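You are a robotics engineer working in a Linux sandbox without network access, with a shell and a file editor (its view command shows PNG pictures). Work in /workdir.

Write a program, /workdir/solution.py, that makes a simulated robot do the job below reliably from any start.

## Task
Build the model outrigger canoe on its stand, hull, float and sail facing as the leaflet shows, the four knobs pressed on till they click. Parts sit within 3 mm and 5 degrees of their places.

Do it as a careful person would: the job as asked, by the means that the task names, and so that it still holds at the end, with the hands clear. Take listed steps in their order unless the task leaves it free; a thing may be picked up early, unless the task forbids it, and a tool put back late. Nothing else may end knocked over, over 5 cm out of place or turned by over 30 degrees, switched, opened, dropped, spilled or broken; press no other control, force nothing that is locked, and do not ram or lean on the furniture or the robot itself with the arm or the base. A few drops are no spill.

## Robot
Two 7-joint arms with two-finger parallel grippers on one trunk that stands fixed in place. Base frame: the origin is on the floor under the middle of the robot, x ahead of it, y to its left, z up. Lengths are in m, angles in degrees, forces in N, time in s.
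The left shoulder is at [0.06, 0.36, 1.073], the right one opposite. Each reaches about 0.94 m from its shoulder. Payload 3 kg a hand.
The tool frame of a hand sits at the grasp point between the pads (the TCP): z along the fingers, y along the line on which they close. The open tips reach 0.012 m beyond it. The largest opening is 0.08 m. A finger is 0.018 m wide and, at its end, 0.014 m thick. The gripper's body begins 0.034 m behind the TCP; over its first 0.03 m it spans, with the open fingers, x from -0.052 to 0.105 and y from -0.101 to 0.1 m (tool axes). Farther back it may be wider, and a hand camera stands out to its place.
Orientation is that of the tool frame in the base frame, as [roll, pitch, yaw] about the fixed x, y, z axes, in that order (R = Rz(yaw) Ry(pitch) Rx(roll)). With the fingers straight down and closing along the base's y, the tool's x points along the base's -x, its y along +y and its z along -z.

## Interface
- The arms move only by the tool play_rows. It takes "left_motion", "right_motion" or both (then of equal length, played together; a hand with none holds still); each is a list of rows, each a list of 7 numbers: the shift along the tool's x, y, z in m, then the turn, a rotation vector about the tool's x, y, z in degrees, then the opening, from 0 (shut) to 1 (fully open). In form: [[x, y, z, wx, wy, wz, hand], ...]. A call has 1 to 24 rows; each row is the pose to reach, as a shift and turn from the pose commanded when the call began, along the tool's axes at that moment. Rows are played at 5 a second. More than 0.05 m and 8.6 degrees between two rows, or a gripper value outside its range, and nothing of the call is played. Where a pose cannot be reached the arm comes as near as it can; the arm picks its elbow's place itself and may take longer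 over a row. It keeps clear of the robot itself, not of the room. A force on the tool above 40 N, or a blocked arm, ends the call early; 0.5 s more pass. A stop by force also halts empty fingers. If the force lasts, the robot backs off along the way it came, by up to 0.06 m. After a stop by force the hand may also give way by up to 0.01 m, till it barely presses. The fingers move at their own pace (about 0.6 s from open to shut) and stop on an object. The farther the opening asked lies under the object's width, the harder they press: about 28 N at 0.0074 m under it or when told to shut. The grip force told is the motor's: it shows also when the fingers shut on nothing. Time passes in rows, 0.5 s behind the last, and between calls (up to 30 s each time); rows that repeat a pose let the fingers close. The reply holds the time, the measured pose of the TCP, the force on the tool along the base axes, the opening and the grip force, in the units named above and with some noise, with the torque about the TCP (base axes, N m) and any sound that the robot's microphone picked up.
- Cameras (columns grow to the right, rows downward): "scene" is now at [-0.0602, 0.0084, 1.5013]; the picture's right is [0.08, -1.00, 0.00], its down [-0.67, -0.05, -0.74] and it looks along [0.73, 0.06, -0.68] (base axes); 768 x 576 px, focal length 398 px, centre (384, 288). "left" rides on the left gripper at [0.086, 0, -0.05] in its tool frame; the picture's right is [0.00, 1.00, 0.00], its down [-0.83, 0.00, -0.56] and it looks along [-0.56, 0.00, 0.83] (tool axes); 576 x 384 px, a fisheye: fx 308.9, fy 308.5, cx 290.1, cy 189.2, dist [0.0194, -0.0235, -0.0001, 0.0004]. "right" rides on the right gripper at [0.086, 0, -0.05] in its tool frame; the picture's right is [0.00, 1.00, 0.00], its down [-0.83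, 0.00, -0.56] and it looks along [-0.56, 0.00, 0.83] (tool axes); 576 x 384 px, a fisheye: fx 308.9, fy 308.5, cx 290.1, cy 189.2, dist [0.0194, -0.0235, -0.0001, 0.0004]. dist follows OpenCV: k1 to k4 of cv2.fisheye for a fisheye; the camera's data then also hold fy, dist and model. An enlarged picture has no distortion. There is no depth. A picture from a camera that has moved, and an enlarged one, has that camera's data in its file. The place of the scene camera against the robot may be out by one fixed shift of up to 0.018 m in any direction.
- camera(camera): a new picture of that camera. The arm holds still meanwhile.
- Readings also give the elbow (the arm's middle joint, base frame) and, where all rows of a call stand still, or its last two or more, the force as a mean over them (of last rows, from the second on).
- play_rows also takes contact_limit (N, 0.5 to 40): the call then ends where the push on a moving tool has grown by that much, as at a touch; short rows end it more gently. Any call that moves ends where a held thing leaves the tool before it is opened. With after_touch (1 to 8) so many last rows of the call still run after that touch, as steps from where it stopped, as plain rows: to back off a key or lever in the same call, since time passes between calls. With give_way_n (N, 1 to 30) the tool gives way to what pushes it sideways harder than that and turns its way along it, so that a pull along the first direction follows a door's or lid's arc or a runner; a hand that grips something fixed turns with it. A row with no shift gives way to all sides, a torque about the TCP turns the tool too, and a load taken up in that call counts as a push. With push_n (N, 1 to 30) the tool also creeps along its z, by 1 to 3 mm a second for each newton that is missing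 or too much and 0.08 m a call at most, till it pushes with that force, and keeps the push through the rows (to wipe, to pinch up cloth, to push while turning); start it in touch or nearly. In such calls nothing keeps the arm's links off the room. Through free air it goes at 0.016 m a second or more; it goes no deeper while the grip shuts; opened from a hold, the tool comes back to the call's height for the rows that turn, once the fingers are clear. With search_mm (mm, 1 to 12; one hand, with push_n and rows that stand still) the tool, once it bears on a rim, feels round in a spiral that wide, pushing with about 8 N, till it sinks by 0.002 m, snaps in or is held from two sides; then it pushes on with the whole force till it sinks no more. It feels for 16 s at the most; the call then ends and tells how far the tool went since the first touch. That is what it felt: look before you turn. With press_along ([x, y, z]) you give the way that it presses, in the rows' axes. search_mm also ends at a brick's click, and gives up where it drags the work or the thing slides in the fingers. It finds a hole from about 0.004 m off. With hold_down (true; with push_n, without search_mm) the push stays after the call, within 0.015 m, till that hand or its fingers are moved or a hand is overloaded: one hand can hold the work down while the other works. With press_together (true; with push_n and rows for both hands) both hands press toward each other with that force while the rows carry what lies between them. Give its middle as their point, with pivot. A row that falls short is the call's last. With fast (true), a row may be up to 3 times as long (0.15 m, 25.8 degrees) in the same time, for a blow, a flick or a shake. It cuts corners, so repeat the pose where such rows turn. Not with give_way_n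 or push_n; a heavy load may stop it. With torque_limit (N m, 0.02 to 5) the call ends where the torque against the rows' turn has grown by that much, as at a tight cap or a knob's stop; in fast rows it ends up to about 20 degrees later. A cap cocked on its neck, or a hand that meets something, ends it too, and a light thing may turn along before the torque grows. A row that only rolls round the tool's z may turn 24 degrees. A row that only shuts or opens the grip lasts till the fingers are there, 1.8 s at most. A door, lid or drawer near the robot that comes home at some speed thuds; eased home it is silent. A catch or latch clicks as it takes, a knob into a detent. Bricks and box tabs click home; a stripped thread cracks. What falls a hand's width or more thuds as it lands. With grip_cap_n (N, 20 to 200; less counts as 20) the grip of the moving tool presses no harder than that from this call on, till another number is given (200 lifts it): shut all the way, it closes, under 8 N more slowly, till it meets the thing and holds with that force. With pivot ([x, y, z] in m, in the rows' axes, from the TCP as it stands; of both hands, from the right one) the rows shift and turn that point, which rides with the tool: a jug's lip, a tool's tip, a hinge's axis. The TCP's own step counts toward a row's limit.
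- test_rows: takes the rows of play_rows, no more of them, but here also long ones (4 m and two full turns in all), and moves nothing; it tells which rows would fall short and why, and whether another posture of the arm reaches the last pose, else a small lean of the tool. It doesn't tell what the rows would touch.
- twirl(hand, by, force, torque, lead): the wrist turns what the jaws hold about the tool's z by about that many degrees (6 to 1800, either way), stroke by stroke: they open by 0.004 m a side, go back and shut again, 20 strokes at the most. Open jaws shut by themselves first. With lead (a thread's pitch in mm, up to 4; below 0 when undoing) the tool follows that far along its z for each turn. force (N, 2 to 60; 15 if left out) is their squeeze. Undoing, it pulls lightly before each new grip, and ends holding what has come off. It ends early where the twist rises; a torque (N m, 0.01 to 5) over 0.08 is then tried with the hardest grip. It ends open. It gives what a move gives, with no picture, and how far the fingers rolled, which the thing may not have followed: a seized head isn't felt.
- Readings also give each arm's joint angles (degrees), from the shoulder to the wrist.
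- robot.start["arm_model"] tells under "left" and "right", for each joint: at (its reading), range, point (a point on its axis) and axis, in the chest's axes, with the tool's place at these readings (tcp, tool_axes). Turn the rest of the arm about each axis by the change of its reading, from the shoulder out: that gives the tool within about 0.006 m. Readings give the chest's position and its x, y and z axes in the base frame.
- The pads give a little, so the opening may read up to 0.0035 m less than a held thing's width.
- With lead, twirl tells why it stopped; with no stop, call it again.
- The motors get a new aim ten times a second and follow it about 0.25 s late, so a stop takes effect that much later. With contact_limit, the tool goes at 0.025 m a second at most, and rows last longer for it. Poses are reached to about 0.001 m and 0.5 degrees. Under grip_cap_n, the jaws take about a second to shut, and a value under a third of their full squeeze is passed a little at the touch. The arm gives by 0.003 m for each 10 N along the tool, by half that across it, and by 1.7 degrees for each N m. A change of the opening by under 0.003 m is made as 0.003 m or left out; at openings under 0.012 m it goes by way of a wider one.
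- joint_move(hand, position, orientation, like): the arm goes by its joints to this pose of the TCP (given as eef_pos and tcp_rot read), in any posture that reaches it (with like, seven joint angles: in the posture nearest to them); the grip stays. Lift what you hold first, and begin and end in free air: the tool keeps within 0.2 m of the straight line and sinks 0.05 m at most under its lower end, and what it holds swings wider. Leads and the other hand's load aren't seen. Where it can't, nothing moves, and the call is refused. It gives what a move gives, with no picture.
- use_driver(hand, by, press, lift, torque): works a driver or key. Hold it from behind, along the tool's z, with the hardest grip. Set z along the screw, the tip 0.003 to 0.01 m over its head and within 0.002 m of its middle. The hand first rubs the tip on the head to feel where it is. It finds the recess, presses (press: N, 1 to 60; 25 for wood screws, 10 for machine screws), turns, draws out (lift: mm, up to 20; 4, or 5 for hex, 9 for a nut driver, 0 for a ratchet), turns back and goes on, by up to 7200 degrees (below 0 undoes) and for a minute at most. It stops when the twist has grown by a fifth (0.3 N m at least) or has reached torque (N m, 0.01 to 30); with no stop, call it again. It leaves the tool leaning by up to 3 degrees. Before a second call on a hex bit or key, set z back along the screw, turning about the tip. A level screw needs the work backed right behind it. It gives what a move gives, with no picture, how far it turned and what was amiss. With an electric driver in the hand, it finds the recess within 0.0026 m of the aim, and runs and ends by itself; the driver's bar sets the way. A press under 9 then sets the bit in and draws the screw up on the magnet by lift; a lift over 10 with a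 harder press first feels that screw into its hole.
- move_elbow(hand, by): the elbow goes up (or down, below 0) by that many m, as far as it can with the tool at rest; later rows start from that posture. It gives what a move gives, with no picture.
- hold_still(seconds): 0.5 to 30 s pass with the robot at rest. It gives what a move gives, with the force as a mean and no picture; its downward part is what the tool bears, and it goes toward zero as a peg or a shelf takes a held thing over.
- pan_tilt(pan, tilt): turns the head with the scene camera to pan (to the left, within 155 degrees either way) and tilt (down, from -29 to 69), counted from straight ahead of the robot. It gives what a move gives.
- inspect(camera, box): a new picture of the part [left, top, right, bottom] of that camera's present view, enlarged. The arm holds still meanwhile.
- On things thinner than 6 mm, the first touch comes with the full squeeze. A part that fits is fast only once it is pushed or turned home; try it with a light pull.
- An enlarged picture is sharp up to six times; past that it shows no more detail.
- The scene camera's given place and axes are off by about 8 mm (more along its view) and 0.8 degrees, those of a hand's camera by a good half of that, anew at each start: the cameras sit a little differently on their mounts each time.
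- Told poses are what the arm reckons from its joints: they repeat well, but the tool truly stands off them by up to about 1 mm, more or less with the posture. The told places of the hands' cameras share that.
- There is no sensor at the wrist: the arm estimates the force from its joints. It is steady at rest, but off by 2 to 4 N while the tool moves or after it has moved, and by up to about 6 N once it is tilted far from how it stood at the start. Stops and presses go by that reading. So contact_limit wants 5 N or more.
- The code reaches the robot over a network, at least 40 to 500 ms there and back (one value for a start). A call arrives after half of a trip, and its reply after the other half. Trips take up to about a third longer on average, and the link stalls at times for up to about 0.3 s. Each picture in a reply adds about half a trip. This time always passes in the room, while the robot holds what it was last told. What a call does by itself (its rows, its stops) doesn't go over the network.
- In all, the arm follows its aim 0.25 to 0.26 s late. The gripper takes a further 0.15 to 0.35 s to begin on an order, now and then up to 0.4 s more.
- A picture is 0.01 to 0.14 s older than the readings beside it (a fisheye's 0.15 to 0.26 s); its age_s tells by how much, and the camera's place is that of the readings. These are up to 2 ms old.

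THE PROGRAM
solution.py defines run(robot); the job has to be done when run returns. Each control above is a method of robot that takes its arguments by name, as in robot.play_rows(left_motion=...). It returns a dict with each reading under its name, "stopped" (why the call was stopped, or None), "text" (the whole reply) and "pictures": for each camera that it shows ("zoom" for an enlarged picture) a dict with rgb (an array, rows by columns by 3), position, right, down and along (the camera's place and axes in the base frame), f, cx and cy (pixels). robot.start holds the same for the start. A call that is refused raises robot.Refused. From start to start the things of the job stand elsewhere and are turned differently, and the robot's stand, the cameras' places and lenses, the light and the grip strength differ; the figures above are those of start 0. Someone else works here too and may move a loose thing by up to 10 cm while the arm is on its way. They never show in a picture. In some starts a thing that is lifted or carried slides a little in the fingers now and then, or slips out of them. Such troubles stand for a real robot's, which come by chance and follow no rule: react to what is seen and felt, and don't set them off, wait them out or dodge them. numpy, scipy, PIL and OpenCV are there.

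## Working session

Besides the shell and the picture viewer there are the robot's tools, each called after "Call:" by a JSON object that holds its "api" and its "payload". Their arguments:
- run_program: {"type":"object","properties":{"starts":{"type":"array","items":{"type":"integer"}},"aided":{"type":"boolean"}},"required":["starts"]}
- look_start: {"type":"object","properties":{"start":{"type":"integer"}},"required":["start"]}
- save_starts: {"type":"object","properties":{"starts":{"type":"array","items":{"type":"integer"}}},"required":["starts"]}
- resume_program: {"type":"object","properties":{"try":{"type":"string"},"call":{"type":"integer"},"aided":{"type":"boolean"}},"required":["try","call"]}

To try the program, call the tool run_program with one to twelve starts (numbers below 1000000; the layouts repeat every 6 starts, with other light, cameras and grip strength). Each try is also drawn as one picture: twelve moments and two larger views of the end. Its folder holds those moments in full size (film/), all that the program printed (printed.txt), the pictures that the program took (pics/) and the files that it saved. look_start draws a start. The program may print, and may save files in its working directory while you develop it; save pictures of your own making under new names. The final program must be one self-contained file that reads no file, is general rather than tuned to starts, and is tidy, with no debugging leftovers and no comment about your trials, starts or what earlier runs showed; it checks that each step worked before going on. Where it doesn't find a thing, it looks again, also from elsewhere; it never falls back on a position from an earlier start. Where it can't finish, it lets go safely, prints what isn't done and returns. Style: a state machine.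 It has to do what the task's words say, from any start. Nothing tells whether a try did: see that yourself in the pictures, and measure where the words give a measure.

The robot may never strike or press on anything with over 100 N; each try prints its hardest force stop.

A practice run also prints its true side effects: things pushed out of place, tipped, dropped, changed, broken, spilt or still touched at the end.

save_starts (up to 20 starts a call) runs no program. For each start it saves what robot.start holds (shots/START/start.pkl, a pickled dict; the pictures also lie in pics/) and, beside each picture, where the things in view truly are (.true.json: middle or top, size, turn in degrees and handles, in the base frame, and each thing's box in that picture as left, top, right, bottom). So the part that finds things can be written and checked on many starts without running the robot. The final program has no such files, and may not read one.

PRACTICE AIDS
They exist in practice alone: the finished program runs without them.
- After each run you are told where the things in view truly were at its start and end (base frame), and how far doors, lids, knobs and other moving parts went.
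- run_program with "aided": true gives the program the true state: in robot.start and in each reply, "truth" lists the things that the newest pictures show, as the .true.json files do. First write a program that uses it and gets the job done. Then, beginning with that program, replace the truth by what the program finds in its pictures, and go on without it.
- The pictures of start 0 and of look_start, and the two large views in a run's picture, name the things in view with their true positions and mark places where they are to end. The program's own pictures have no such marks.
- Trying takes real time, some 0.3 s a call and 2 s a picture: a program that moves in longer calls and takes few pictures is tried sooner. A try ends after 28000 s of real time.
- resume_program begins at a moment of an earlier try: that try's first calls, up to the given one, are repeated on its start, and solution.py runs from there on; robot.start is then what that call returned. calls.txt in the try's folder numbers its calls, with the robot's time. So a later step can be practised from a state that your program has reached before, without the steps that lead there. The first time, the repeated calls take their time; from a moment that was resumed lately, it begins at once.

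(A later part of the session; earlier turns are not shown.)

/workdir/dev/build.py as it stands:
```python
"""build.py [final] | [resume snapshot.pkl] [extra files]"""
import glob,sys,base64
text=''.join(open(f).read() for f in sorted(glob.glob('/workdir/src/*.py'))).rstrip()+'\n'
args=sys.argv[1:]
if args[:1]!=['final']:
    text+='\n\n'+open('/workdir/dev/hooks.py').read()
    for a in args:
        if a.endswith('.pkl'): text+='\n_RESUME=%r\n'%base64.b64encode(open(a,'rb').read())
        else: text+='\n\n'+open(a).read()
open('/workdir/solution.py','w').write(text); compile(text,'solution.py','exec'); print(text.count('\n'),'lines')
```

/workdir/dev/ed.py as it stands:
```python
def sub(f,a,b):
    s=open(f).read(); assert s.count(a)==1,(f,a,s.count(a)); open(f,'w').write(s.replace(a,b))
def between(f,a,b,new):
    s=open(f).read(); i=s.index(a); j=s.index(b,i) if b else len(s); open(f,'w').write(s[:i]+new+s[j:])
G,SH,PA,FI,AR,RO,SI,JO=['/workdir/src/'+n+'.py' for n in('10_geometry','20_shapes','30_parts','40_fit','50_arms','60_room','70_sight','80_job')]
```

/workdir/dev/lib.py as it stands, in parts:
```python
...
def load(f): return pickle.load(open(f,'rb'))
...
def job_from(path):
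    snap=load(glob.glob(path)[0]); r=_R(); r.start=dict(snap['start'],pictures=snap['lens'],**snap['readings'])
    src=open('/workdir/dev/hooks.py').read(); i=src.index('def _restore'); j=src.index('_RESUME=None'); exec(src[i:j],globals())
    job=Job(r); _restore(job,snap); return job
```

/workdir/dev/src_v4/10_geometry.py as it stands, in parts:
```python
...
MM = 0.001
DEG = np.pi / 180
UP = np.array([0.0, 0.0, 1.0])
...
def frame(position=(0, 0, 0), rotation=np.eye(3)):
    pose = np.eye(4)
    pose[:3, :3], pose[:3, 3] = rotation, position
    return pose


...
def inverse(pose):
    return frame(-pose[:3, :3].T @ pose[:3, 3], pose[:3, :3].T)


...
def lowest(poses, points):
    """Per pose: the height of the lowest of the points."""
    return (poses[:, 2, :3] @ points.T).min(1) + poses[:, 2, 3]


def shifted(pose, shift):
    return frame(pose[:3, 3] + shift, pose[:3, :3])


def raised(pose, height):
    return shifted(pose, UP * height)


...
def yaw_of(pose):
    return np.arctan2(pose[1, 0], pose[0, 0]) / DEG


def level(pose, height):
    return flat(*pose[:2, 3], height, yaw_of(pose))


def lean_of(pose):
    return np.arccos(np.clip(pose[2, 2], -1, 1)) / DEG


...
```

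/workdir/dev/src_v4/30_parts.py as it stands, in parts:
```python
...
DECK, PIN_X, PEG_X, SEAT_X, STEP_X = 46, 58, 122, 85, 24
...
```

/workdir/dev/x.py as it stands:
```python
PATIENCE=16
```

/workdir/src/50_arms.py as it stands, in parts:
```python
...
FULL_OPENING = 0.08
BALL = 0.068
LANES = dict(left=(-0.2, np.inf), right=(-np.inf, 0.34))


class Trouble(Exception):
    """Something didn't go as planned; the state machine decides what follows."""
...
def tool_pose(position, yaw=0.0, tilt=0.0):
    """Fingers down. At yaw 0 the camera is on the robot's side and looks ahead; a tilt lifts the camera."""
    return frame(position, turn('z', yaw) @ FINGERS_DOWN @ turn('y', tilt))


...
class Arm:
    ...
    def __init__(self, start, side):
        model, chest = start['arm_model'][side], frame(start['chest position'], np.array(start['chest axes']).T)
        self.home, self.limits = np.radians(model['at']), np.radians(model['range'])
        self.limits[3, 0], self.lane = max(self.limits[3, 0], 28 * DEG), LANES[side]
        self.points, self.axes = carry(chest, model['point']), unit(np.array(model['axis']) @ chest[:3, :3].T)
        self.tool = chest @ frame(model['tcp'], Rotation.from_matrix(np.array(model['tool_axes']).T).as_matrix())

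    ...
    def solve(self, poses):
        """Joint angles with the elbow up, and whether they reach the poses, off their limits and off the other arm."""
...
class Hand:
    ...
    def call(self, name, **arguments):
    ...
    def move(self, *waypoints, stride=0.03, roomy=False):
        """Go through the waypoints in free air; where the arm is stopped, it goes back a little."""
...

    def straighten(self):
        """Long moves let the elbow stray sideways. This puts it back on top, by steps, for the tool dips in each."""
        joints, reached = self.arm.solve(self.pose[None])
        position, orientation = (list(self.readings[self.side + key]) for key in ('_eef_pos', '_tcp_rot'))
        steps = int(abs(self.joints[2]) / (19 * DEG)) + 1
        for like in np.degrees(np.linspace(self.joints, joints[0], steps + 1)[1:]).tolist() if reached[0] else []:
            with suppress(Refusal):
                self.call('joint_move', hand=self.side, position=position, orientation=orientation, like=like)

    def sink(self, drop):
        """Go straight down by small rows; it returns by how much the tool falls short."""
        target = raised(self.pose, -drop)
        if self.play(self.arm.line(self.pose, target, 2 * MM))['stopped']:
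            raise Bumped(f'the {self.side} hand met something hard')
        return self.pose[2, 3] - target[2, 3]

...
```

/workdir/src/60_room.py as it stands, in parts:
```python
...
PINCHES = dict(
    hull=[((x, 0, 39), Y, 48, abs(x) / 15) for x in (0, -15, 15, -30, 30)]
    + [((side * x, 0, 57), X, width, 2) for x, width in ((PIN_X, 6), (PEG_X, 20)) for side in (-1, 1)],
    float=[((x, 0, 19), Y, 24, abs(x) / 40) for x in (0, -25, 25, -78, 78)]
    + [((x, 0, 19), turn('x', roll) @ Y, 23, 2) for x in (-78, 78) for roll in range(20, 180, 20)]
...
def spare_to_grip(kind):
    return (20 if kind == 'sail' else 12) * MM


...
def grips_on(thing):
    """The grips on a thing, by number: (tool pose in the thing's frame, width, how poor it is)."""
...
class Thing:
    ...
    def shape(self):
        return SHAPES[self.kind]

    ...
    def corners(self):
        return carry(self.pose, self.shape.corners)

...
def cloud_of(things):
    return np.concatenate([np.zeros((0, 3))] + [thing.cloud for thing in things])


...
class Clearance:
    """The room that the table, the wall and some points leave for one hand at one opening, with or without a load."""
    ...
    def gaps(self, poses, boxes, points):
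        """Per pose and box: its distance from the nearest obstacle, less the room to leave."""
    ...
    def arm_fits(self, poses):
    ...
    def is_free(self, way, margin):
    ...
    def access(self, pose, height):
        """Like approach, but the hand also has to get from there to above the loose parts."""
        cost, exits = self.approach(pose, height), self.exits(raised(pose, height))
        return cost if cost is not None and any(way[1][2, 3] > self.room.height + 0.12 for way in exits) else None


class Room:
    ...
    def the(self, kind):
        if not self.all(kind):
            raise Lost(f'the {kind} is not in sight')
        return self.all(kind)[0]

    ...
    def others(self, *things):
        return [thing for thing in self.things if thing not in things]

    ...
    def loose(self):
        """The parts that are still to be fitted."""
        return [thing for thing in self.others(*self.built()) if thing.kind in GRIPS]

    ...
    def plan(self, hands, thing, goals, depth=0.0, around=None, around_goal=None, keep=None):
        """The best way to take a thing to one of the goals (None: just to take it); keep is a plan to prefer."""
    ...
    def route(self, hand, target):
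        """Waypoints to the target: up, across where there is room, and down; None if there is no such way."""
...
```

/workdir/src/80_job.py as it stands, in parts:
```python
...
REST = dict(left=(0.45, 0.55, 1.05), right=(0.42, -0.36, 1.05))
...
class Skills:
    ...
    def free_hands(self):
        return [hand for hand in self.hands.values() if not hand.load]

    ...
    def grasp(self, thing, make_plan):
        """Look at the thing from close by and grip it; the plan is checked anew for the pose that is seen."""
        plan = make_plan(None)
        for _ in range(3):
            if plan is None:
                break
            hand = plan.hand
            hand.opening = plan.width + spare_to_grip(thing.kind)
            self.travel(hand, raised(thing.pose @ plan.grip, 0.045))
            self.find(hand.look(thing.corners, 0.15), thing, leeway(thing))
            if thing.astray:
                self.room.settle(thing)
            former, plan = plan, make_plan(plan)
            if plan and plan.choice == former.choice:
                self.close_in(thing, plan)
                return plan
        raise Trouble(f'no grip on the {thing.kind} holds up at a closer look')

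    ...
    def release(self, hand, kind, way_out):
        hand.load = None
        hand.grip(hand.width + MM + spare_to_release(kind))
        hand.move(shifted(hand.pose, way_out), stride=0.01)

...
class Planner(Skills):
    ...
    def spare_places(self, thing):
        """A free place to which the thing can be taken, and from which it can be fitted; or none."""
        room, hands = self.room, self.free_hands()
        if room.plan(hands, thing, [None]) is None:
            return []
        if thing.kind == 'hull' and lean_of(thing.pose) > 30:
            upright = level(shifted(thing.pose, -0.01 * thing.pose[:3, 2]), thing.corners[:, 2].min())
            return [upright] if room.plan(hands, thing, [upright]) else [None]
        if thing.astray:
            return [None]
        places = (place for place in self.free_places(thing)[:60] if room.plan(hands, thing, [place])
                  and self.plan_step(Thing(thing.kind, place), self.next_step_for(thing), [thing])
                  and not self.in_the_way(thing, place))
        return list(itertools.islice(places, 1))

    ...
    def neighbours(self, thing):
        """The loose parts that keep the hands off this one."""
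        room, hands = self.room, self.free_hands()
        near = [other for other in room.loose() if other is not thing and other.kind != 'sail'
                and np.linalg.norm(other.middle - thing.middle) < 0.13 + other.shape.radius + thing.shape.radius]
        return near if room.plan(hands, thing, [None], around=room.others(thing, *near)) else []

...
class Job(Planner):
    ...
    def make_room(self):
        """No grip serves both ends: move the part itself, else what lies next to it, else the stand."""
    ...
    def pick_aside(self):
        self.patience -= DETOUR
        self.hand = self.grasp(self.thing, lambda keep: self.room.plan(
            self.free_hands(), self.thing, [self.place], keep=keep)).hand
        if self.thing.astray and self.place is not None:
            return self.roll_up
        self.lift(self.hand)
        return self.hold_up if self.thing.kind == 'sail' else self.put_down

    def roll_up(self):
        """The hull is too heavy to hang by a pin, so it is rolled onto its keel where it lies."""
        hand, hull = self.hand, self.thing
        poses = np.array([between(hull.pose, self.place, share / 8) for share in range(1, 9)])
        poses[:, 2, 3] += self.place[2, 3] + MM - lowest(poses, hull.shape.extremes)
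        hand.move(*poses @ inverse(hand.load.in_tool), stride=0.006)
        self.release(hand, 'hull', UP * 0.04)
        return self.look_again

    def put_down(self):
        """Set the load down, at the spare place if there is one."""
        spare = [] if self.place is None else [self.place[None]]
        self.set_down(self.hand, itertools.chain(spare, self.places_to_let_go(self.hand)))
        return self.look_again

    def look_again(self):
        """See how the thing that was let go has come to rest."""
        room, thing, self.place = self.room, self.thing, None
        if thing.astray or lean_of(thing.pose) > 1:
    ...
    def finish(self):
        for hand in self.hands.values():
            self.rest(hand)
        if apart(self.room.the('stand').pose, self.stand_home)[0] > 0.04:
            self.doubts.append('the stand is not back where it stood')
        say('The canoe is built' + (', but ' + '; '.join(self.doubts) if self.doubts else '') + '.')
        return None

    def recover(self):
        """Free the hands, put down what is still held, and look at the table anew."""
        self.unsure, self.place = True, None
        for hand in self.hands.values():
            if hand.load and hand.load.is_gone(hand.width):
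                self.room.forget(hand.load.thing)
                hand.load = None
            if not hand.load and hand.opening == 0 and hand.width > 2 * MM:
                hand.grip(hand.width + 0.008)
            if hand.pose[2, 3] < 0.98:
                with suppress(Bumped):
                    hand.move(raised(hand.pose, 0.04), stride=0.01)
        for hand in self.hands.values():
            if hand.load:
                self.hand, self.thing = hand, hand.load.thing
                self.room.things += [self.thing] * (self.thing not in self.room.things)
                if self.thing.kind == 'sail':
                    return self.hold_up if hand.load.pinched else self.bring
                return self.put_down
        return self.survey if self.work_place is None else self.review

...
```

```bash
cd /workdir && cat > /tmp/t.py <<'EOF'
import pickle,glob,numpy as np,collections
rows=[]
for f in sorted(glob.glob('runs/04[0-4]_start*/s*.pkl')):
    s=pickle.load(open(f,'rb'))
    for side in('left','right'):
        j=s['readings'][side+'_joint angles']
        if j[5]<28 or abs(j[4])>90: rows.append((f[5:],side,j[4],j[5],s['job']['step']))
for r in rows: print(r)
EOF
python3 /tmp/t.py | awk '!seen[$1 $2]++' | cut -c1-120 | awk -F/ '{k=$1; c[k]++; if(c[k]<=9) print}' | head -120
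```

```text
('040_start0/s0046_slide_stand.pkl', 'right', -1.8, 27.3, ('S', 0))
('040_start0/s0063_bring.pkl', 'right', -1.9, 27.3, ('S', 0))
('040_start0/s0128_enter.pkl', 'left', -14.6, 27.8, ('S', 1))
('040_start0/s0131_seat.pkl', 'left', -15.0, 27.1, ('S', 1))
('040_start0/s0383_put_down.pkl', 'right', -1.5, 26.6, ('S', 7))
('040_start0/s0433_bring.pkl', 'right', 6.1, 26.2, ('S', 7))
('040_start0/s0592_bring.pkl', 'right', 7.2, 27.7, ('S', 8))
('040_start1/s0046_slide_stand.pkl', 'right', -2.4, 27.3, ('S', 0))
('040_start1/s0063_bring.pkl', 'right', -2.5, 27.4, ('S', 0))
('040_start1/s0119_seat.pkl', 'left', -10.1, 27.8, ('S', 1))
('040_start1/s0251_bring.pkl', 'left', 8.7, 26.6, ('S', 5))
('040_start1/s0372_recover.pkl', 'right', 104.1, 47.7, ('S', 7))
('040_start1/s0373_review.pkl', 'right', 101.4, 46.9, ('S', 7))
('040_start1/s0506_bring.pkl', 'right', 6.2, 24.9, ('S', 8))
('040_start1/s0622_bring.pkl', 'right', 6.5, 27.6, ('S', 8))
('040_start2/s0076_put_down.pkl', 'right', -9.9, 21.2, ('S', 0))
('040_start2/s0087_choose.pkl', 'right', 9.5, 19.9, ('S', 0))
('040_start2/s0087_pick.pkl', 'right', 9.5, 19.9, ('S', 0))
('040_start2/s0103_slide_stand.pkl', 'right', -7.0, 27.5, ('S', 0))
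('040_start2/s0119_bring.pkl', 'right', -6.9, 27.6, ('S', 0))
('040_start3/s0046_slide_stand.pkl', 'right', -4.3, 26.8, ('S', 0))
('040_start3/s0051_recover.pkl', 'right', -4.4, 26.8, ('S', 0))
('040_start3/s0167_enter.pkl', 'left', -2.1, 26.2, ('S', 1))
('040_start3/s0170_seat.pkl', 'left', -2.1, 25.2, ('S', 1))
('040_start3/s0292_bring.pkl', 'left', 2.8, 25.1, ('S', 5))
('040_start3/s0572_put_down.pkl', 'right', 24.7, 6.9, ('S', 8))
('040_start3/s0716_bring.pkl', 'right', 16.3, 26.5, ('S', 10))
('040_start3/s0724_enter.pkl', 'right', 11.2, 27.3, ('S', 10))
('040_start3/s0727_seat.pkl', 'right', 11.4, 26.8, ('S', 10))
('041_start2/s0116_choose.pkl', 'left', 25.7, 20.1, ('S', 0))
('041_start2/s0116_pick_aside.pkl', 'left', 25.7, 20.1, ('S', 0))
('041_start2/s0135_put_down.pkl', 'right', -9.3, 20.8, ('S', 0))
('041_start2/s0145_choose.pkl', 'right', -2.8, 17.5, ('S', 0))
('041_start2/s0145_pick_aside.pkl', 'right', -2.8, 17.5, ('S', 0))
('041_start2/s0161_put_down.pkl', 'left', 31.4, -1.1, ('S', 0))
('041_start2/s0193_choose.pkl', 'left', 23.6, 22.6, ('S', 0))
('041_start2/s0193_pick.pkl', 'left', 23.6, 22.6, ('S', 0))
('041_start3/s0046_slide_stand.pkl', 'right', -4.3, 27.7, ('S', 0))
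('041_start3/s0062_bring.pkl', 'right', -4.3, 27.7, ('S', 0))
('041_start3/s0254_put_down.pkl', 'left', 32.2, 16.9, ('S', 1))
('041_start3/s0310_enter.pkl', 'left', -4.1, 26.8, ('S', 1))
('041_start3/s0313_seat.pkl', 'left', -4.3, 26.0, ('S', 1))
('041_start3/s0447_bring.pkl', 'left', 0.9, 25.0, ('S', 5))
('041_start3/s0594_bring.pkl', 'right', 1.4, 26.6, ('S', 9))
('041_start3/s0766_align.pkl', 'right', -28.2, 6.6, ('S', 10))
('041_start3/s0777_enter.pkl', 'right', -31.1, -2.0, ('S', 10))
('041_start4/s0046_slide_stand.pkl', 'right', -4.8, 27.6, ('S', 0))
('041_start4/s0063_bring.pkl', 'right', -4.8, 27.7, ('S', 0))
('041_start4/s0173_seat.pkl', 'left', -8.5, 27.2, ('S', 1))
('041_start4/s0409_bring.pkl', 'right', 10.4, 26.3, ('S', 8))
('041_start4/s0450_bring.pkl', 'right', 8.4, 22.6, ('S', 9))
('041_start4/s0506_bring.pkl', 'right', 4.9, 21.2, ('S', 9))
('041_start4/s0559_enter.pkl', 'right', -3.0, 27.4, ('S', 10))
('041_start4/s0562_seat.pkl', 'right', -3.0, 26.6, ('S', 10))
('041_start5/s0273_enter.pkl', 'left', -1.6, 27.6, ('S', 1))
('041_start5/s0276_seat.pkl', 'left', -1.7, 26.9, ('S', 1))
('042_start2/s0349_look_again.pkl', 'left', 11.1, -21.4, ('S', 0))
('042_start2/s0392_slide_stand.pkl', 'right', -4.9, 27.1, ('S', 0))
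('042_start2/s0408_bring.pkl', 'right', -5.0, 27.2, ('S', 0))
('042_start2/s0463_enter.pkl', 'left', 10.9, 27.8, ('S', 1))
('042_start2/s0466_seat.pkl', 'left', 11.1, 27.0, ('S', 1))
('042_start2/s0582_bring.pkl', 'left', 4.9, 21.2, ('S', 5))
('042_start2/s0649_bring.pkl', 'right', -9.4, 8.2, ('S', 7))
('042_start2/s0654_align.pkl', 'right', -21.4, 26.2, ('S', 7))
('042_start2/s0659_enter.pkl', 'right', -22.2, 23.8, ('S', 7))
('043_start5/s0271_enter.pkl', 'left', -4.7, 27.8, ('S', 1))
('043_start5/s0274_seat.pkl', 'left', -4.8, 26.9, ('S', 1))
('043_start5/s0373_bring.pkl', 'left', -2.0, 26.1, ('S', 4))
('043_start5/s0550_bring.pkl', 'right', -4.7, 27.3, ('S', 9))
('043_start5/s0725_finish.pkl', 'left', -68.8, 13.0, ('S', 12))
('044_start36/s0045_slide_stand.pkl', 'right', -2.6, 27.4, ('S', 0))
('044_start36/s0061_bring.pkl', 'right', -2.7, 27.5, ('S', 0))
('044_start36/s0121_enter.pkl', 'left', -6.9, 26.9, ('S', 1))
('044_start36/s0124_seat.pkl', 'left', -7.2, 26.1, ('S', 1))
('044_start36/s0441_bring.pkl', 'right', -0.9, 27.5, ('S', 9))
('044_start36/s0605_finish.pkl', 'left', -68.9, 13.3, ('S', 12))
('044_start37/s0045_slide_stand.pkl', 'right', -4.1, 26.9, ('S', 0))
('044_start37/s0062_bring.pkl', 'right', -4.3, 26.9, ('S', 0))
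('044_start37/s0241_bring.pkl', 'left', 9.4, 27.4, ('S', 5))
('044_start37/s0280_choose.pkl', 'left', 23.0, 23.1, ('S', 5))
('044_start37/s0280_pick_aside.pkl', 'left', 23.0, 23.1, ('S', 5))
('044_start37/s0296_put_down.pkl', 'left', -15.5, -11.6, ('S', 5))
('044_start37/s0328_choose.pkl', 'left', 20.6, 27.1, ('S', 5))
('044_start37/s0328_pick_aside.pkl', 'left', 20.6, 27.1, ('S', 5))
('044_start37/s0374_choose.pkl', 'left', 20.2, 27.8, ('S', 5))
('044_start38/s0054_look_again.pkl', 'left', -4.6, 0.8, ('S', 0))
('044_start38/s0056_choose.pkl', 'left', -4.6, 0.8, ('S', 0))
('044_start38/s0056_pick_aside.pkl', 'left', -4.6, 0.8, ('S', 0))
('044_start38/s0073_put_down.pkl', 'right', -6.7, 22.3, ('S', 0))
('044_start38/s0082_look_again.pkl', 'right', 16.7, 20.5, ('S', 0))
('044_start38/s0084_choose.pkl', 'right', 16.7, 20.5, ('S', 0))
('044_start38/s0084_pick.pkl', 'right', 16.7, 20.5, ('S', 0))
('044_start38/s0162_slide_stand.pkl', 'right', -9.4, 26.5, ('S', 0))
('044_start38/s0178_bring.pkl', 'right', -9.4, 26.5, ('S', 0))
('044_start39/s0045_slide_stand.pkl', 'right', -5.5, 27.5, ('S', 0))
('044_start39/s0062_bring.pkl', 'right', -5.5, 27.6, ('S', 0))
('044_start39/s0115_enter.pkl', 'left', -8.0, 27.5, ('S', 1))
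('044_start39/s0118_seat.pkl', 'left', -8.4, 26.5, ('S', 1))
('044_start39/s0240_bring.pkl', 'left', 2.6, 24.9, ('S', 5))
('044_start39/s0435_bring.pkl', 'right', 11.7, 25.4, ('S', 10))
('044_start39/s0443_enter.pkl', 'right', 6.9, 26.8, ('S', 10))
('044_start39/s0446_seat.pkl', 'right', 7.0, 26.3, ('S', 10))
('044_start39/s0449_press.pkl', 'right', 6.5, 27.8, ('S', 10))
('044_start40/s0116_enter.pkl', 'left', -8.5, 26.6, ('S', 1))
('044_start40/s0119_seat.pkl', 'left', -8.4, 26.4, ('S', 1))
('044_start40/s0345_bring.pkl', 'right', 7.4, 25.5, ('S', 8))
('044_start40/s0388_bring.pkl', 'right', 5.5, 23.6, ('S', 9))
('044_start40/s0555_finish.pkl', 'left', -72.1, 12.8, ('S', 12))
('044_start41/s0045_slide_stand.pkl', 'right', -4.8, 27.8, ('S', 0))
('044_start41/s0061_bring.pkl', 'right', -4.9, 27.9, ('S', 0))
('044_start41/s0120_seat.pkl', 'left', -10.6, 27.7, ('S', 1))
('044_start41/s0279_bring.pkl', 'left', -6.6, 26.6, ('S', 4))
('044_start41/s0453_bring.pkl', 'right', -4.8, 27.5, ('S', 9))
('044_start41/s0628_finish.pkl', 'left', -70.6, 13.5, ('S', 12))
('044_start42/s0045_slide_stand.pkl', 'right', -3.8, 27.7, ('S', 0))
('044_start42/s0062_bring.pkl', 'right', -3.8, 27.7, ('S', 0))
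('044_start42/s0119_seat.pkl', 'left', -9.6, 27.5, ('S', 1))
('044_start42/s0244_bring.pkl', 'left', 39.2, 27.8, ('S', 5))
('044_start42/s0427_bring.pkl', 'right', 1.8, 27.7, ('S', 10))
('044_start42/s0555_finish.pkl', 'left', -71.0, 13.2, ('S', 12))
```

```bash
cd /workdir && cat > /tmp/e.py <<'EOF'
exec(open('/workdir/dev/ed.py').read())
sub(AR,'''        self.limits[3, 0], self.lane = max(self.limits[3, 0], 28 * DEG), LANES[side]
''','''        self.limits, self.lane = np.clip(self.limits, *np.radians(EASY_RANGES).T[..., None]), LANES[side]
''')
sub(AR,'''BALL = 0.068
LANES = dict(left=(-0.2, np.inf), right=(-np.inf, 0.34))
''','''BALL = 0.068
# Plans keep the elbow from stretching, the wrist from flipping over, and each hand's y off the other arm's base.
EASY_RANGES = [(-360, 360)] * 3 + [(28, 360), (-109, 109), (6, 360), (-360, 360)]
LANES = dict(left=(-0.2, np.inf), right=(-np.inf, 0.34))
''')
between(AR,'    def straighten(self):','    def sink(','''    def swing(self, pose, like):
        """Go to the pose by the joints, in about this posture."""
        orientation = Rotation.from_matrix(pose[:3, :3]).as_euler('xyz', degrees=True)
        with suppress(Refusal):
            self.call('joint_move', hand=self.side, position=pose[:3, 3].tolist(), orientation=orientation.tolist(),
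                      like=np.degrees(like).tolist())

    def straighten(self):
        """Long moves let the elbow stray sideways. This puts it back on top, by steps, for the tool dips in each."""
        pose, steps = self.pose, int(abs(self.joints[2]) / (19 * DEG)) + 1
        joints, reached = self.arm.solve(pose[None])
        for like in np.linspace(self.joints, joints[0], steps + 1)[1:] if reached[0] else []:
            self.swing(pose, like)

''')
sub(JO,'''        hand.move(*poses @ inverse(hand.load.in_tool), stride=0.006)
        self.release(hand, 'hull', UP * 0.04)
''','''        hand.load, poses = None, poses @ inverse(hand.load.in_tool)
        hand.move(*poses, stride=0.006)
        self.release(hand, 'hull', UP * 0.04)
        hull.pose = self.place
''')
sub(JO,'''            if hand.pose[2, 3] < 0.98:
                with suppress(Bumped):
                    hand.move(raised(hand.pose, 0.04), stride=0.01)
''','''            flipped = abs(hand.joints[4]) > 120 * DEG and not hand.load
            if hand.pose[2, 3] < 0.98:
                with suppress(Bumped):
                    hand.move(raised(hand.pose, 1.0 - hand.pose[2, 3] if flipped else 0.04), stride=0.01)
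            if flipped and hand.pose[2, 3] > 0.95:
                rest = tool_pose(REST[hand.side])
                hand.swing(rest, hand.arm.solve(rest[None])[0][0])
''')
EOF
python3 /tmp/e.py; cat > /tmp/t.py <<'EOF'
import sys; sys.path.insert(0,'/workdir/dev')
from lib import *
job=job_from('runs/045_start44/s0327_choose.pkl'); print(np.degrees(job.hands['left'].arm.limits).T)
hull=job.room.the('hull'); pl=job.spare_places(hull); print(pl)
p=job.room.plan(job.free_hands(),hull,pl); print(p and (p.hand.side,hull.pose@p.grip, np.degrees(p.hand.arm.solve(np.array([between(hull.pose,pl[0],s/8) for s in range(9)])@p.grip)[0]).round()))
for f in sorted(glob.glob('runs/04[0-4]*/s*finish.pkl')):
    job=job_from(f); print(f,[job.room.route(h,tool_pose(REST[h.side])) is not None for h in job.hands.values()],np.degrees(job.hands['left'].joints[4:6]).round())
EOF
python3 /tmp/t.py
```

```text
[[-164.  -99. -164.   28. -109.    6. -209.]
 [ 164.   99.  164.  174.  109.  179.  119.]]
[None]Traceback (most recent call last):
  File "/tmp/t.py", line 5, in <module>
    p=job.room.plan(job.free_hands(),hull,pl); print(p and (p.hand.side,hull.pose@p.grip, np.degrees(p.hand.arm.solve(np.array([between(hull.pose,pl[0],s/8) for s in range(9)])@p.grip)[0]).round()))
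                                                                                                                                ~~~~~~~^^^^^^^^^^^^^^^^^^^^^
  File "/workdir/src/10_geometry.py", line 79, in between
    return nudged(a, difference(b, a) * share)
                     ~~~~~~~~~~^^^^^^
  File "/workdir/src/10_geometry.py", line 69, in difference
    return np.r_[pose[:3, 3] - origin[:3, 3], rotvec(pose[:3, :3] @ origin[:3, :3].T)]
                 ~~~~^^^^^^^
TypeError: 'NoneType' object is not subscriptable
```

```bash
cd /workdir && cat > /tmp/e.py <<'EOF'
exec(open('/workdir/dev/ed.py').read())
between(JO,"        if thing.kind == 'hull' and lean_of(thing.pose) > 30:\n            upright","        if thing.astray:\n            return [None]","")
sub(JO,"        if self.thing.astray and self.place is not None:\n","        if self.thing.kind == 'hull' and lean_of(self.thing.pose) > 30:\n")
between(JO,"    def roll_up(self):","    def put_down(self):",'''    def roll_up(self):
        """The hull is too heavy to hang by a pin, so it is rolled onto its keel; the pin may turn in the pads."""
        hand, hull, start = self.hand, self.thing, self.hand.pose
        upright = level(shifted(hull.pose, -0.01 * hull.pose[:3, 2]), hull.corners[:, 2].min())
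        poses = np.array([between(hull.pose, upright, share / 8) for share in range(1, 9)])
        poses[:, 2, 3] += upright[2, 3] + MM - lowest(poses, hull.shape.extremes)
        hand.load, tools = None, poses @ inverse(hand.load.in_tool)
        clearance = Clearance(self.room, hand, hand.width, cloud_of(self.room.others(hull)))
        for share in (1, 0.75, 0.5, 0.25, 0):
            way = [frame(tool[:3, 3], between(start, tool, share)[:3, :3]) for tool in tools]
            if clearance.is_free(way, -2 * MM):
                hand.move(*way, stride=0.006)
                self.release(hand, 'hull', UP * 0.04)
                hull.pose = upright
                return self.look_again
        raise Trouble('there is no room to roll the hull upright')

''')
EOF
python3 /tmp/e.py; cat > /tmp/t.py <<'EOF'
import sys; sys.path.insert(0,'/workdir/dev')
from lib import *
job=job_from('runs/045_start44/s0327_choose.pkl')
hull=job.room.the('hull'); pl=job.spare_places(hull); print(pl)
p=job.room.plan(job.free_hands(),hull,pl); print(p.hand.side,hull.pose@p.grip)
for f in sorted(glob.glob('runs/04[0-4]*/s*finish.pkl')):
    job=job_from(f); print(f,[job.room.route(h,tool_pose(REST[h.side])) is not None for h in job.hands.values()],np.degrees(job.hands['left'].joints[4:6]).round())
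EOF
python3 /tmp/t.py; python3 dev/build.py runs/045_start44/s0327_choose.pkl dev/x.py
```

```text
[None]
left [[-1.     0.02   0.017  0.61 ]
 [ 0.02   1.    -0.001  0.199]
 [-0.017 -0.    -1.     0.791]
 [ 0.     0.     0.     1.   ]]
runs/041_start3/s1100_finish.pkl [True, True] [-71.  13.]
runs/042_start2/s0885_finish.pkl [True, True] [-66.  15.]
runs/043_start5/s0725_finish.pkl [True, True] [-69.  13.]
runs/044_start36/s0605_finish.pkl [True, True] [-69.  13.]
runs/044_start37/s0853_finish.pkl [True, True] [-65.  16.]
runs/044_start38/s0717_finish.pkl [True, True] [-67.  14.]
runs/044_start39/s0586_finish.pkl [True, True] [-71.  13.]
runs/044_start40/s0555_finish.pkl [True, True] [-72.  13.]
runs/044_start41/s0628_finish.pkl [True, True] [-71.  14.]
runs/044_start42/s0555_finish.pkl [True, True] [-71.  13.]
runs/044_start43/s0602_finish.pkl [True, True] [-66.  17.]
runs/044_start45/s0582_finish.pkl [True, True] [-69.  13.]
runs/044_start46/s0576_finish.pkl [True, True] [-71.  13.]
runs/044_start47/s0568_finish.pkl [True, True] [-70.  13.]
2450 lines
```

Call:
{"api": "resume_program", "payload": {"try": "045_start44", "call": 327}}

```text
start 44: the program ran to its end; ended at 1585 s after 615 calls; force stops 0; side effects: cn stand on the floor; picture: runs/047_start44/film.png
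truly, at the start (base frame, m): canoe stand middle [0.812, 0.076, 0.751], turned -86.0 degrees; canoe hull middle [0.673, 0.027, 0.772], turned -91.0 degrees; outrigger float middle [0.95, 0.273, 0.772], turned 5.0 degrees; canoe sail middle [0.861, -0.256, 0.859], turned 171.0 degrees; deck cover middle [0.785, 0.361, 0.763], turned 176.0 degrees; canoe seat middle [0.65, 0.298, 0.749], turned -108.0 degrees; cross boom middle [0.805, -0.115, 0.745], turned -2.0 degrees; deck cover middle [0.894, 0.451, 0.763], turned 29.0 degrees; canoe seat middle [0.66, 0.367, 0.749], turned -65.0 degrees; cross boom middle [0.828, -0.168, 0.745], turned 6.0 degrees; boom knob middle [0.622, -0.21, 0.747], turned -152.0 degrees; boom knob middle [0.708, -0.278, 0.747], turned -169.0 degrees; boom knob middle [0.613, -0.061, 0.747], turned -162.0 degrees; boom knob middle [0.672, -0.232, 0.747], turned 158.0 degrees; mast holder middle [0.8, -0.246, 0.756], turned 171.0 degrees
truly, at the end (base frame, m): canoe stand middle [0.294, 0.01, 0.04], turned 6.0 degrees; canoe hull middle [0.7, 0.076, 0.772], turned -90.0 degrees; outrigger float middle [0.675, -0.374, 0.772], turned 2.0 degrees; canoe sail middle [0.861, -0.256, 0.859], turned 171.0 degrees; deck cover middle [0.776, 0.025, 0.763], turned 90.0 degrees; canoe seat middle [0.65, 0.451, 0.749], turned -179.0 degrees; cross boom middle [0.805, -0.115, 0.745], turned -2.0 degrees; deck cover middle [0.894, 0.451, 0.763], turned 29.0 degrees; canoe seat middle [0.66, 0.367, 0.749], turned -65.0 degrees; cross boom middle [0.828, -0.168, 0.745], turned 6.0 degrees; boom knob middle [0.622, -0.21, 0.747], turned -152.0 degrees; boom knob middle [0.708, -0.278, 0.747], turned -169.0 degrees; boom knob middle [0.625, -0.275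, 0.747], turned 45.0 degrees; boom knob middle [0.672, -0.232, 0.747], turned 158.0 degrees
Trouble: there is no free way for the right hand
Trouble: there is no free way for the right hand
Trouble: the hull is not where it was let go
Trouble: the stand is not where it was
Trouble: the stand is not where it was
Trouble: the stand is not where it was
Trouble: the stand is not where it was
Not done: hull, float, bow cover, stern cover, bow seat, stern seat, bow boom, stern boom, bow knob of the hull, stern knob of the hull, bow knob of the float, stern knob of the float, sail
```

```bash
cd /workdir && grep -v "^c[0-9]* [0-9.]* \(play_rows\|joint_move\)" runs/047_start44/log.txt | grep -v "^    [a-z]* \[" | cut -c1-170 | head -90
```

```text
== choose hull (call 327, 0s cpu)
== pick_aside hull (call 327, 3s cpu)
SAY Trouble: there is no free way for the right hand
== recover hull (call 327, 4s cpu)
== review hull (call 328, 4s cpu)
SAY Trouble: there is no free way for the right hand
== recover hull (call 328, 4s cpu)
== review hull (call 330, 4s cpu)
c340 view 1 left f=286
c349 view 2 right f=286
    table 0.74 0.5255188315463838 -0.5393066378423291 0.696531570224247
== choose hull (call 349, 7s cpu)
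== pick_aside hull (call 349, 10s cpu)
c356 view 3 left f=330
   fit hull q 0.86 p 0.85 c 0.54 n 488 d [-0.67 -0.7  -2.77  0.26  0.99 -0.07] at [662.4  75.2 771.7] 88.8 [-55.6   1.1]
c359 view 4 left f=329
   fit hull q 0.84 p 0.81 c 0.54 n 459 d [ 0.26  0.3  -0.35  0.11  0.33  0.04] at [662.6  75.5 771.4] 88.8 [-55.6   1.1]
== roll_up hull (call 362, 13s cpu)
== look_again hull (call 366, 13s cpu)
c375 view 5 left f=301
c379 view 6 left f=285
c384 view 7 left f=284
c389 view 8 left f=286
   RECOGNISE hull [5, 6, 7, 8] (array([689.8,  75.1, 788. ]), 'lean 36', True)
== choose hull (call 389, 20s cpu)
== pick_aside hull (call 389, 22s cpu)
c394 view 9 left f=269
   fit hull q 0.94 p 0.93 c 0.72 n 450 d [-0.14 -0.07  0.43  0.17 -0.42  0.07] at [708.3  74.3 762.4] -91.7 [-33.7   1. ]
c397 view 10 left f=263
   fit hull q 0.95 p 0.93 c 0.76 n 442 d [-0.04  0.05  0.25  0.   -0.13  0.03] at [708.3  74.4 762.7] -91.7 [-33.8   1. ]
== roll_up hull (call 400, 25s cpu)
== look_again hull (call 404, 25s cpu)
c412 view 11 left f=298
c416 view 12 left f=285
c421 view 13 left f=284
c426 view 14 left f=290
   RECOGNISE hull [11, 12, 13, 14] (array([764.5,  66.2, 764.6]), 'lean 75', True)
== choose hull (call 426, 31s cpu)
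== pick_aside hull (call 426, 34s cpu)
c438 view 15 right f=336
   fit hull q 0.86 p 0.87 c 0.73 n 444 d [-0.18  0.22 -1.23 -0.21 -0.27  0.3 ] at [733.5  69.1 755. ] -94.6 [55.1 -4.4]
c441 view 16 right f=338
   fit hull q 0.85 p 0.85 c 0.65 n 415 d [ 0.15 -0.37 -1.24 -0.07 -0.37  0.06] at [733.7  68.7 754.8] -94.5 [55.  -4.3]
== roll_up hull (call 444, 37s cpu)
== look_again hull (call 448, 37s cpu)
c459 view 17 right f=285
c464 view 18 right f=285
c469 view 19 right f=285
c474 view 20 right f=306
   RECOGNISE hull [17, 18, 19, 20] (array([747.6,  66.8, 765.6]), 'lean 63', True)
== choose hull (call 474, 43s cpu)
== pick_aside hull (call 474, 46s cpu)
c483 view 21 left f=256
   fit hull q 0.85 p 0.89 c 0.71 n 295 d [-0.28 -0.03 -1.76 -0.06 -0.97 -0.18] at [719.7  74.1 749.5] -105.2 [ 49.  -13.3]
c486 view 22 left f=258
   fit hull q 0.77 p 0.84 c 0.69 n 314 d [ 0.09  0.06 -1.32  0.13  0.18  0.03] at [719.8  74.2 749.3] -105.1 [ 49.1 -13.3]
== roll_up hull (call 489, 49s cpu)
== look_again hull (call 492, 49s cpu)
c500 view 23 left f=296
c504 view 24 left f=285
c510 view 25 left f=285
c516 view 26 left f=291
   RECOGNISE hull [23, 24, 25, 26] (array([730.7,  78.5, 764.4]), 'lean 75', True)
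== choose hull (call 516, 56s cpu)
== pick_aside hull (call 516, 59s cpu)
c521 view 27 left f=261
   fit hull q 0.81 p 0.88 c 0.73 n 291 d [-1.1   0.17 -1.55  0.05 -0.52 -0.04] at [698.7  79.4 754.6] -91.3 [55.2 -1.3]
c524 view 28 left f=257
   fit hull q 0.80 p 0.84 c 0.66 n 259 d [-0.31 -0.   -1.1   0.04  0.01 -0.04] at [698.4  79.4 754.8] -91.4 [55.2 -1.3]
== roll_up hull (call 527, 61s cpu)
== look_again hull (call 530, 61s cpu)
c539 view 29 left f=299
c543 view 30 left f=285
c548 view 31 left f=284
c554 view 32 left f=289
   RECOGNISE hull [29, 30, 31, 32] None
SAY Trouble: the hull is not where it was let go
== recover hull (call 554, 68s cpu)
== review hull (call 555, 68s cpu)
c561 view 33 left f=286
c570 view 34 right f=286
c575 view 35 right f=286
c581 view 36 right f=285
c587 view 37 right f=285
c591 view 38 right f=285
   RECOGNISE hull [35, 36, 37, 38] (array([688.8,  84.5, 764.4]), 'lean 75', True)
c600 view 39 right f=432
c607 view 40 right f=432
c613 view 41 right f=434
c620 view 42 right f=433
```

View /workdir/runs/047_start44/film.png

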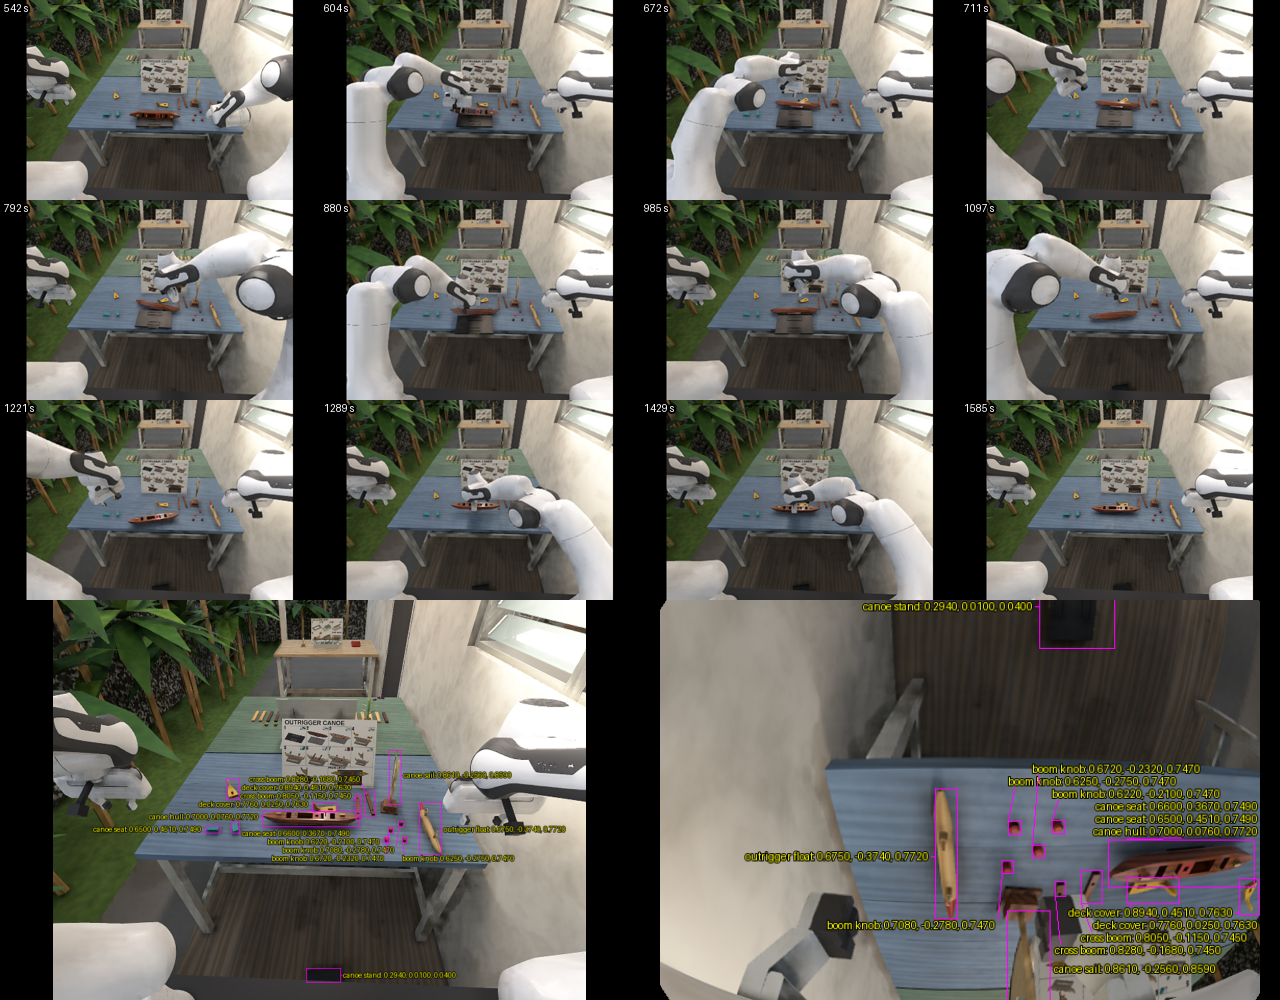

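```bash
cd /workdir && cat > /tmp/e.py <<'EOF'
exec(open('/workdir/dev/ed.py').read())
sub(JO,"        if self.thing.kind == 'hull' and lean_of(self.thing.pose) > 30:\n            return self.roll_up\n","")
between(JO,"    def roll_up(self):","    def put_down(self):","")
sub(RO,'''    hull=[((x, 0, 39), Y, 48, abs(x) / 15) for x in (0, -15, 15, -30, 30)]
    + [((side * x, 0, 57), X, width, 2) for x, width in ((PIN_X, 6), (PEG_X, 20)) for side in (-1, 1)],
''','''    hull=[((x, 0, 39), Y, 48, abs(x) / 15) for x in (0, -15, 15, -30, 30)]
    + [((x, 0, 57), X, 20, 2) for x in (-PEG_X, PEG_X)],
''')
EOF
cp -r src dev/src_v5_roll; python3 /tmp/e.py; python3 dev/build.py runs/045_start44/s0327_choose.pkl dev/x.py; grep -h "DROP" -B1 runs/0{2,3[0-8],4[2-4]}*_start*/log.txt 2>/dev/null | head -0; python3 - <<'EOF'
import glob,collections
C=collections.Counter(); n=0
for f in sorted(glob.glob('/workdir/runs/0*_start*/log.txt')):
    r=int(f.split('/')[-2][:3])
    if r in(39,40,41,42,43,45,46,47): continue
    n+=1
    for l in open(f):
        if l.startswith('SAY Trouble') and 'left the' in l: C[l.split()[3]]+=1
print(n,C)
EOF
```

```text
2431 lines
61 Counter({'float': 2, 'sail': 2, 'seat': 2, 'knob': 1, 'cover': 1})
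```

Call:
{"api": "resume_program", "payload": {"try": "045_start44", "call": 327}}

```text
start 44: the program ran to its end; ended at 1321 s after 414 calls; force stops 0; side effects: none; picture: runs/048_start44/film.png
truly, at the start (base frame, m): canoe stand middle [0.812, 0.076, 0.751], turned -86.0 degrees; canoe hull middle [0.673, 0.027, 0.772], turned -91.0 degrees; outrigger float middle [0.95, 0.273, 0.772], turned 5.0 degrees; canoe sail middle [0.861, -0.256, 0.859], turned 171.0 degrees; deck cover middle [0.785, 0.361, 0.763], turned 176.0 degrees; canoe seat middle [0.65, 0.298, 0.749], turned -108.0 degrees; cross boom middle [0.805, -0.115, 0.745], turned -2.0 degrees; deck cover middle [0.894, 0.451, 0.763], turned 29.0 degrees; canoe seat middle [0.66, 0.367, 0.749], turned -65.0 degrees; cross boom middle [0.828, -0.168, 0.745], turned 6.0 degrees; boom knob middle [0.622, -0.21, 0.747], turned -152.0 degrees; boom knob middle [0.708, -0.278, 0.747], turned -169.0 degrees; boom knob middle [0.613, -0.061, 0.747], turned -162.0 degrees; boom knob middle [0.672, -0.232, 0.747], turned 158.0 degrees; mast holder middle [0.8, -0.246, 0.756], turned 171.0 degrees
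truly, at the end (base frame, m): canoe stand middle [0.625, 0.075, 0.751], turned -89.0 degrees; canoe hull middle [0.67, 0.076, 0.789], turned -90.0 degrees; outrigger float middle [0.575, 0.074, 0.789], turned -90.0 degrees; canoe sail middle [0.861, -0.256, 0.859], turned 171.0 degrees; deck cover middle [0.671, -0.072, 0.826], turned -89.0 degrees; canoe seat middle [0.671, -0.009, 0.802], turned 90.0 degrees; cross boom middle [0.623, 0.017, 0.808], turned 1.0 degrees; deck cover middle [0.669, 0.224, 0.826], turned 90.0 degrees; canoe seat middle [0.669, 0.161, 0.802], turned 90.0 degrees; cross boom middle [0.828, -0.168, 0.745], turned 6.0 degrees; boom knob middle [0.622, -0.21, 0.747], turned -152.0 degrees; boom knob middle [0.708, -0.278, 0.747], turned -169.0 degrees; boom knob middle [0.625, -0.275, 0.747], turned 45.0 degrees; boom knob middle [0.672, -0.232, 0.747], turned 158.0 degrees
Trouble: there is no free way for the right hand
Trouble: there is no free way for the right hand
Trouble: no grip serves the stern boom
Trouble: no grip serves the stern boom
Trouble: no grip serves the stern boom
Trouble: no grip serves the stern boom
Trouble: no grip serves the stern boom
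Trouble: no grip serves the stern boom
Not done: stern boom, bow knob of the hull, stern knob of the hull, bow knob of the float, stern knob of the float, sail
```

```bash
cd /workdir && grep -v "^c[0-9]* [0-9.]* \(play_rows\|joint_move\)" runs/048_start44/log.txt | grep -v "^    [a-z]* \[" | cut -c1-170 | sed -n 12,50p; cat > /tmp/t.py <<'EOF'
import sys; sys.path.insert(0,'/workdir/dev')
from lib import *
import collections
f=sorted(glob.glob('runs/048_start44/s*make_room.pkl'))[0]; print(f)
job=job_from(f); room=job.room
for t in room.things: print(t.kind,(t.middle*1e3).round(),round(yaw_of(t.pose)),t.astray)
boom=[t for t in room.loose() if t.kind=='boom'][0]
print('pick only',room.plan(job.free_hands(),boom,[None]))
print('neigh',[(t.kind,t.middle) for t in job.neighbours(boom)])
g=grips_on(boom)
for h in job.hands.values():
    C=collections.Counter()
    for n,(grip,w,c) in g.items():
        T=boom.pose@grip
        if not h.arm.solve(T[None])[1][0]: C['unreach']+=1; continue
        cl=Clearance(room,h,w+spare_to_grip('boom'),cloud_of(room.things))
        poses=[raised(T,r) for r in (0,0.015,0.03,0.045)]
        if cl.gaps(poses,cl.boxes,cl.points).min()<0: C['gap']+=1
        elif not cl.arm_fits(poses): C['arm']+=1
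        elif cl.access(T,0.045) is None: C['exit']+=1
        else: C['ok']+=1
    print(h.side,C)
EOF
python3 /tmp/t.py
```

```text
== choose hull (call 349, 9s cpu)
== pick_aside hull (call 349, 12s cpu)
c356 view 3 left f=329
   fit hull q 0.87 p 0.85 c 0.55 n 484 d [-0.33 -0.52 -2.86  0.23  1.09 -0.12] at [662.7  75.4 771.6] 88.7 [-55.6   1.2]
c359 view 4 left f=330
   fit hull q 0.85 p 0.82 c 0.55 n 463 d [-0.16 -0.1  -0.13  0.07  0.16  0.03] at [662.6  75.3 771.5] 88.7 [-55.6   1.2]
c365 view 5 left f=285
   fit hull q 0.82 p 0.79 c 0.38 n 417 d [-0.51 -0.22 -1.59  0.45  0.08 -0.05] at [662.2  75.  791.3] 88.6 [-55.5   1.3]
   fit hull q 0.83 p 0.79 c 0.38 n 417 d [-0.41 -0.2  -1.65  0.48  0.06  0.  ] at [662.3  75.  791.2] 88.6 [-55.5   1.2]
== put_down hull (call 365, 16s cpu)
c371 view 6 left f=285
   fit hull q 0.78 p 0.76 c 0.40 n 418 d [-0.72  0.14 -1.45  0.49  0.52 -0.18] at [674.3 276.1 758.3] 134.6 [ 0.5 -0.7]
   fit hull q 0.78 p 0.75 c 0.41 n 417 d [-0.84  0.09 -1.66  0.53  0.63 -0.23] at [674.2 276.  758.1] 134.5 [ 0.6 -0.7]
== look_again hull (call 375, 20s cpu)
c386 view 7 left f=290
c390 view 8 left f=285
c395 view 9 left f=305
c400 view 10 left f=318
   RECOGNISE hull [7, 8, 9, 10] (array([676.9, 278.1, 772. ]), 'lean 0', False)
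== choose hull (call 400, 28s cpu)
== pick hull (call 400, 31s cpu)
c407 view 11 left f=244
   fit hull q 0.91 p 0.89 c 0.70 n 478 d [-0.37 -0.11 -0.07  0.    0.    0.11] at [676.5 278.  739.9] -44.7 [ 0. -0.]
c410 view 12 left f=250
   fit hull q 0.91 p 0.90 c 0.62 n 514 d [ 0.11  0.04 -0.18  0.01  0.01 -0.08] at [676.6 278.  739.7] -44.8 [ 0. -0.]
c416 view 13 left f=233
   fit hull q 0.90 p 0.87 c 0.38 n 499 d [-0.33  0.4  -0.13  0.28  0.28 -0.08] at [676.7 278.4 760.3] -44.7 [ 0.1 -0. ]
== bring hull (call 416, 34s cpu)
c422 view 14 left f=333
   fit stand q 0.71 p 0.78 c 1.00 n 388 d [-0.36  0.06  0.96  0.01 -0.43  0.26] at [624.8  75.  741.2] -89.4 [-0.4 -0.1]
c425 view 15 left f=335
   fit stand q 0.71 p 0.70 c 1.00 n 408 d [-0.69  0.88 -1.28 -0.22 -0.15  0.26] at [624.5  75.8 739. ] -89.4 [-0.2  0.1]
c428 view 16 left f=259
   fit hull q 0.89 p 0.88 c 0.49 n 524 d [-0.04  0.05  0.07  0.    0.03  0.12] at [670.5  75.8 784.3] -89.3 [-0.1 -0.2]
== align hull (call 428, 38s cpu)
c431 view 17 left f=259
   fit hull q 0.90 p 0.88 c 0.47 n 524 d [ 0.02  0.02 -0.01  0.01 -0.01  0.03] at [670.2  75.4 768.8] -89.2 [-0.7  0.3]
   MISS hull align enter probe 0 [-0.85  0.34  8.04]
== enter hull (call 432, 39s cpu)
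runs/048_start44/s0654_make_room.pkl
stand [625.  75. 752.] -90 False
leaflet [1035.   13.  872.] -91 False
holder [ 803. -246.  756.] -100 False
sail [ 862. -256.  859.] 171 False
float [575.  75. 789.] -90 False
cover [670. 224. 826.] 90 False
cover [671. -72. 826.] -90 False
seat [670. 161. 802.] -90 False
seat [671.  -9. 802.] -90 False
boom [623.  18. 808.] 1 False
boom [ 831. -169.  745.] 6 False
knob [ 625. -275.  747.] -90 False
knob [ 675. -232.  747.] 73 False
knob [ 625. -210.  747.] 143 False
knob [ 710. -279.  747.] -101 False
hull [670.  76. 789.] -90 False
pick only None
neigh []
left Counter({'unreach': 198})
right Counter({'unreach': 121, 'gap': 77})
```

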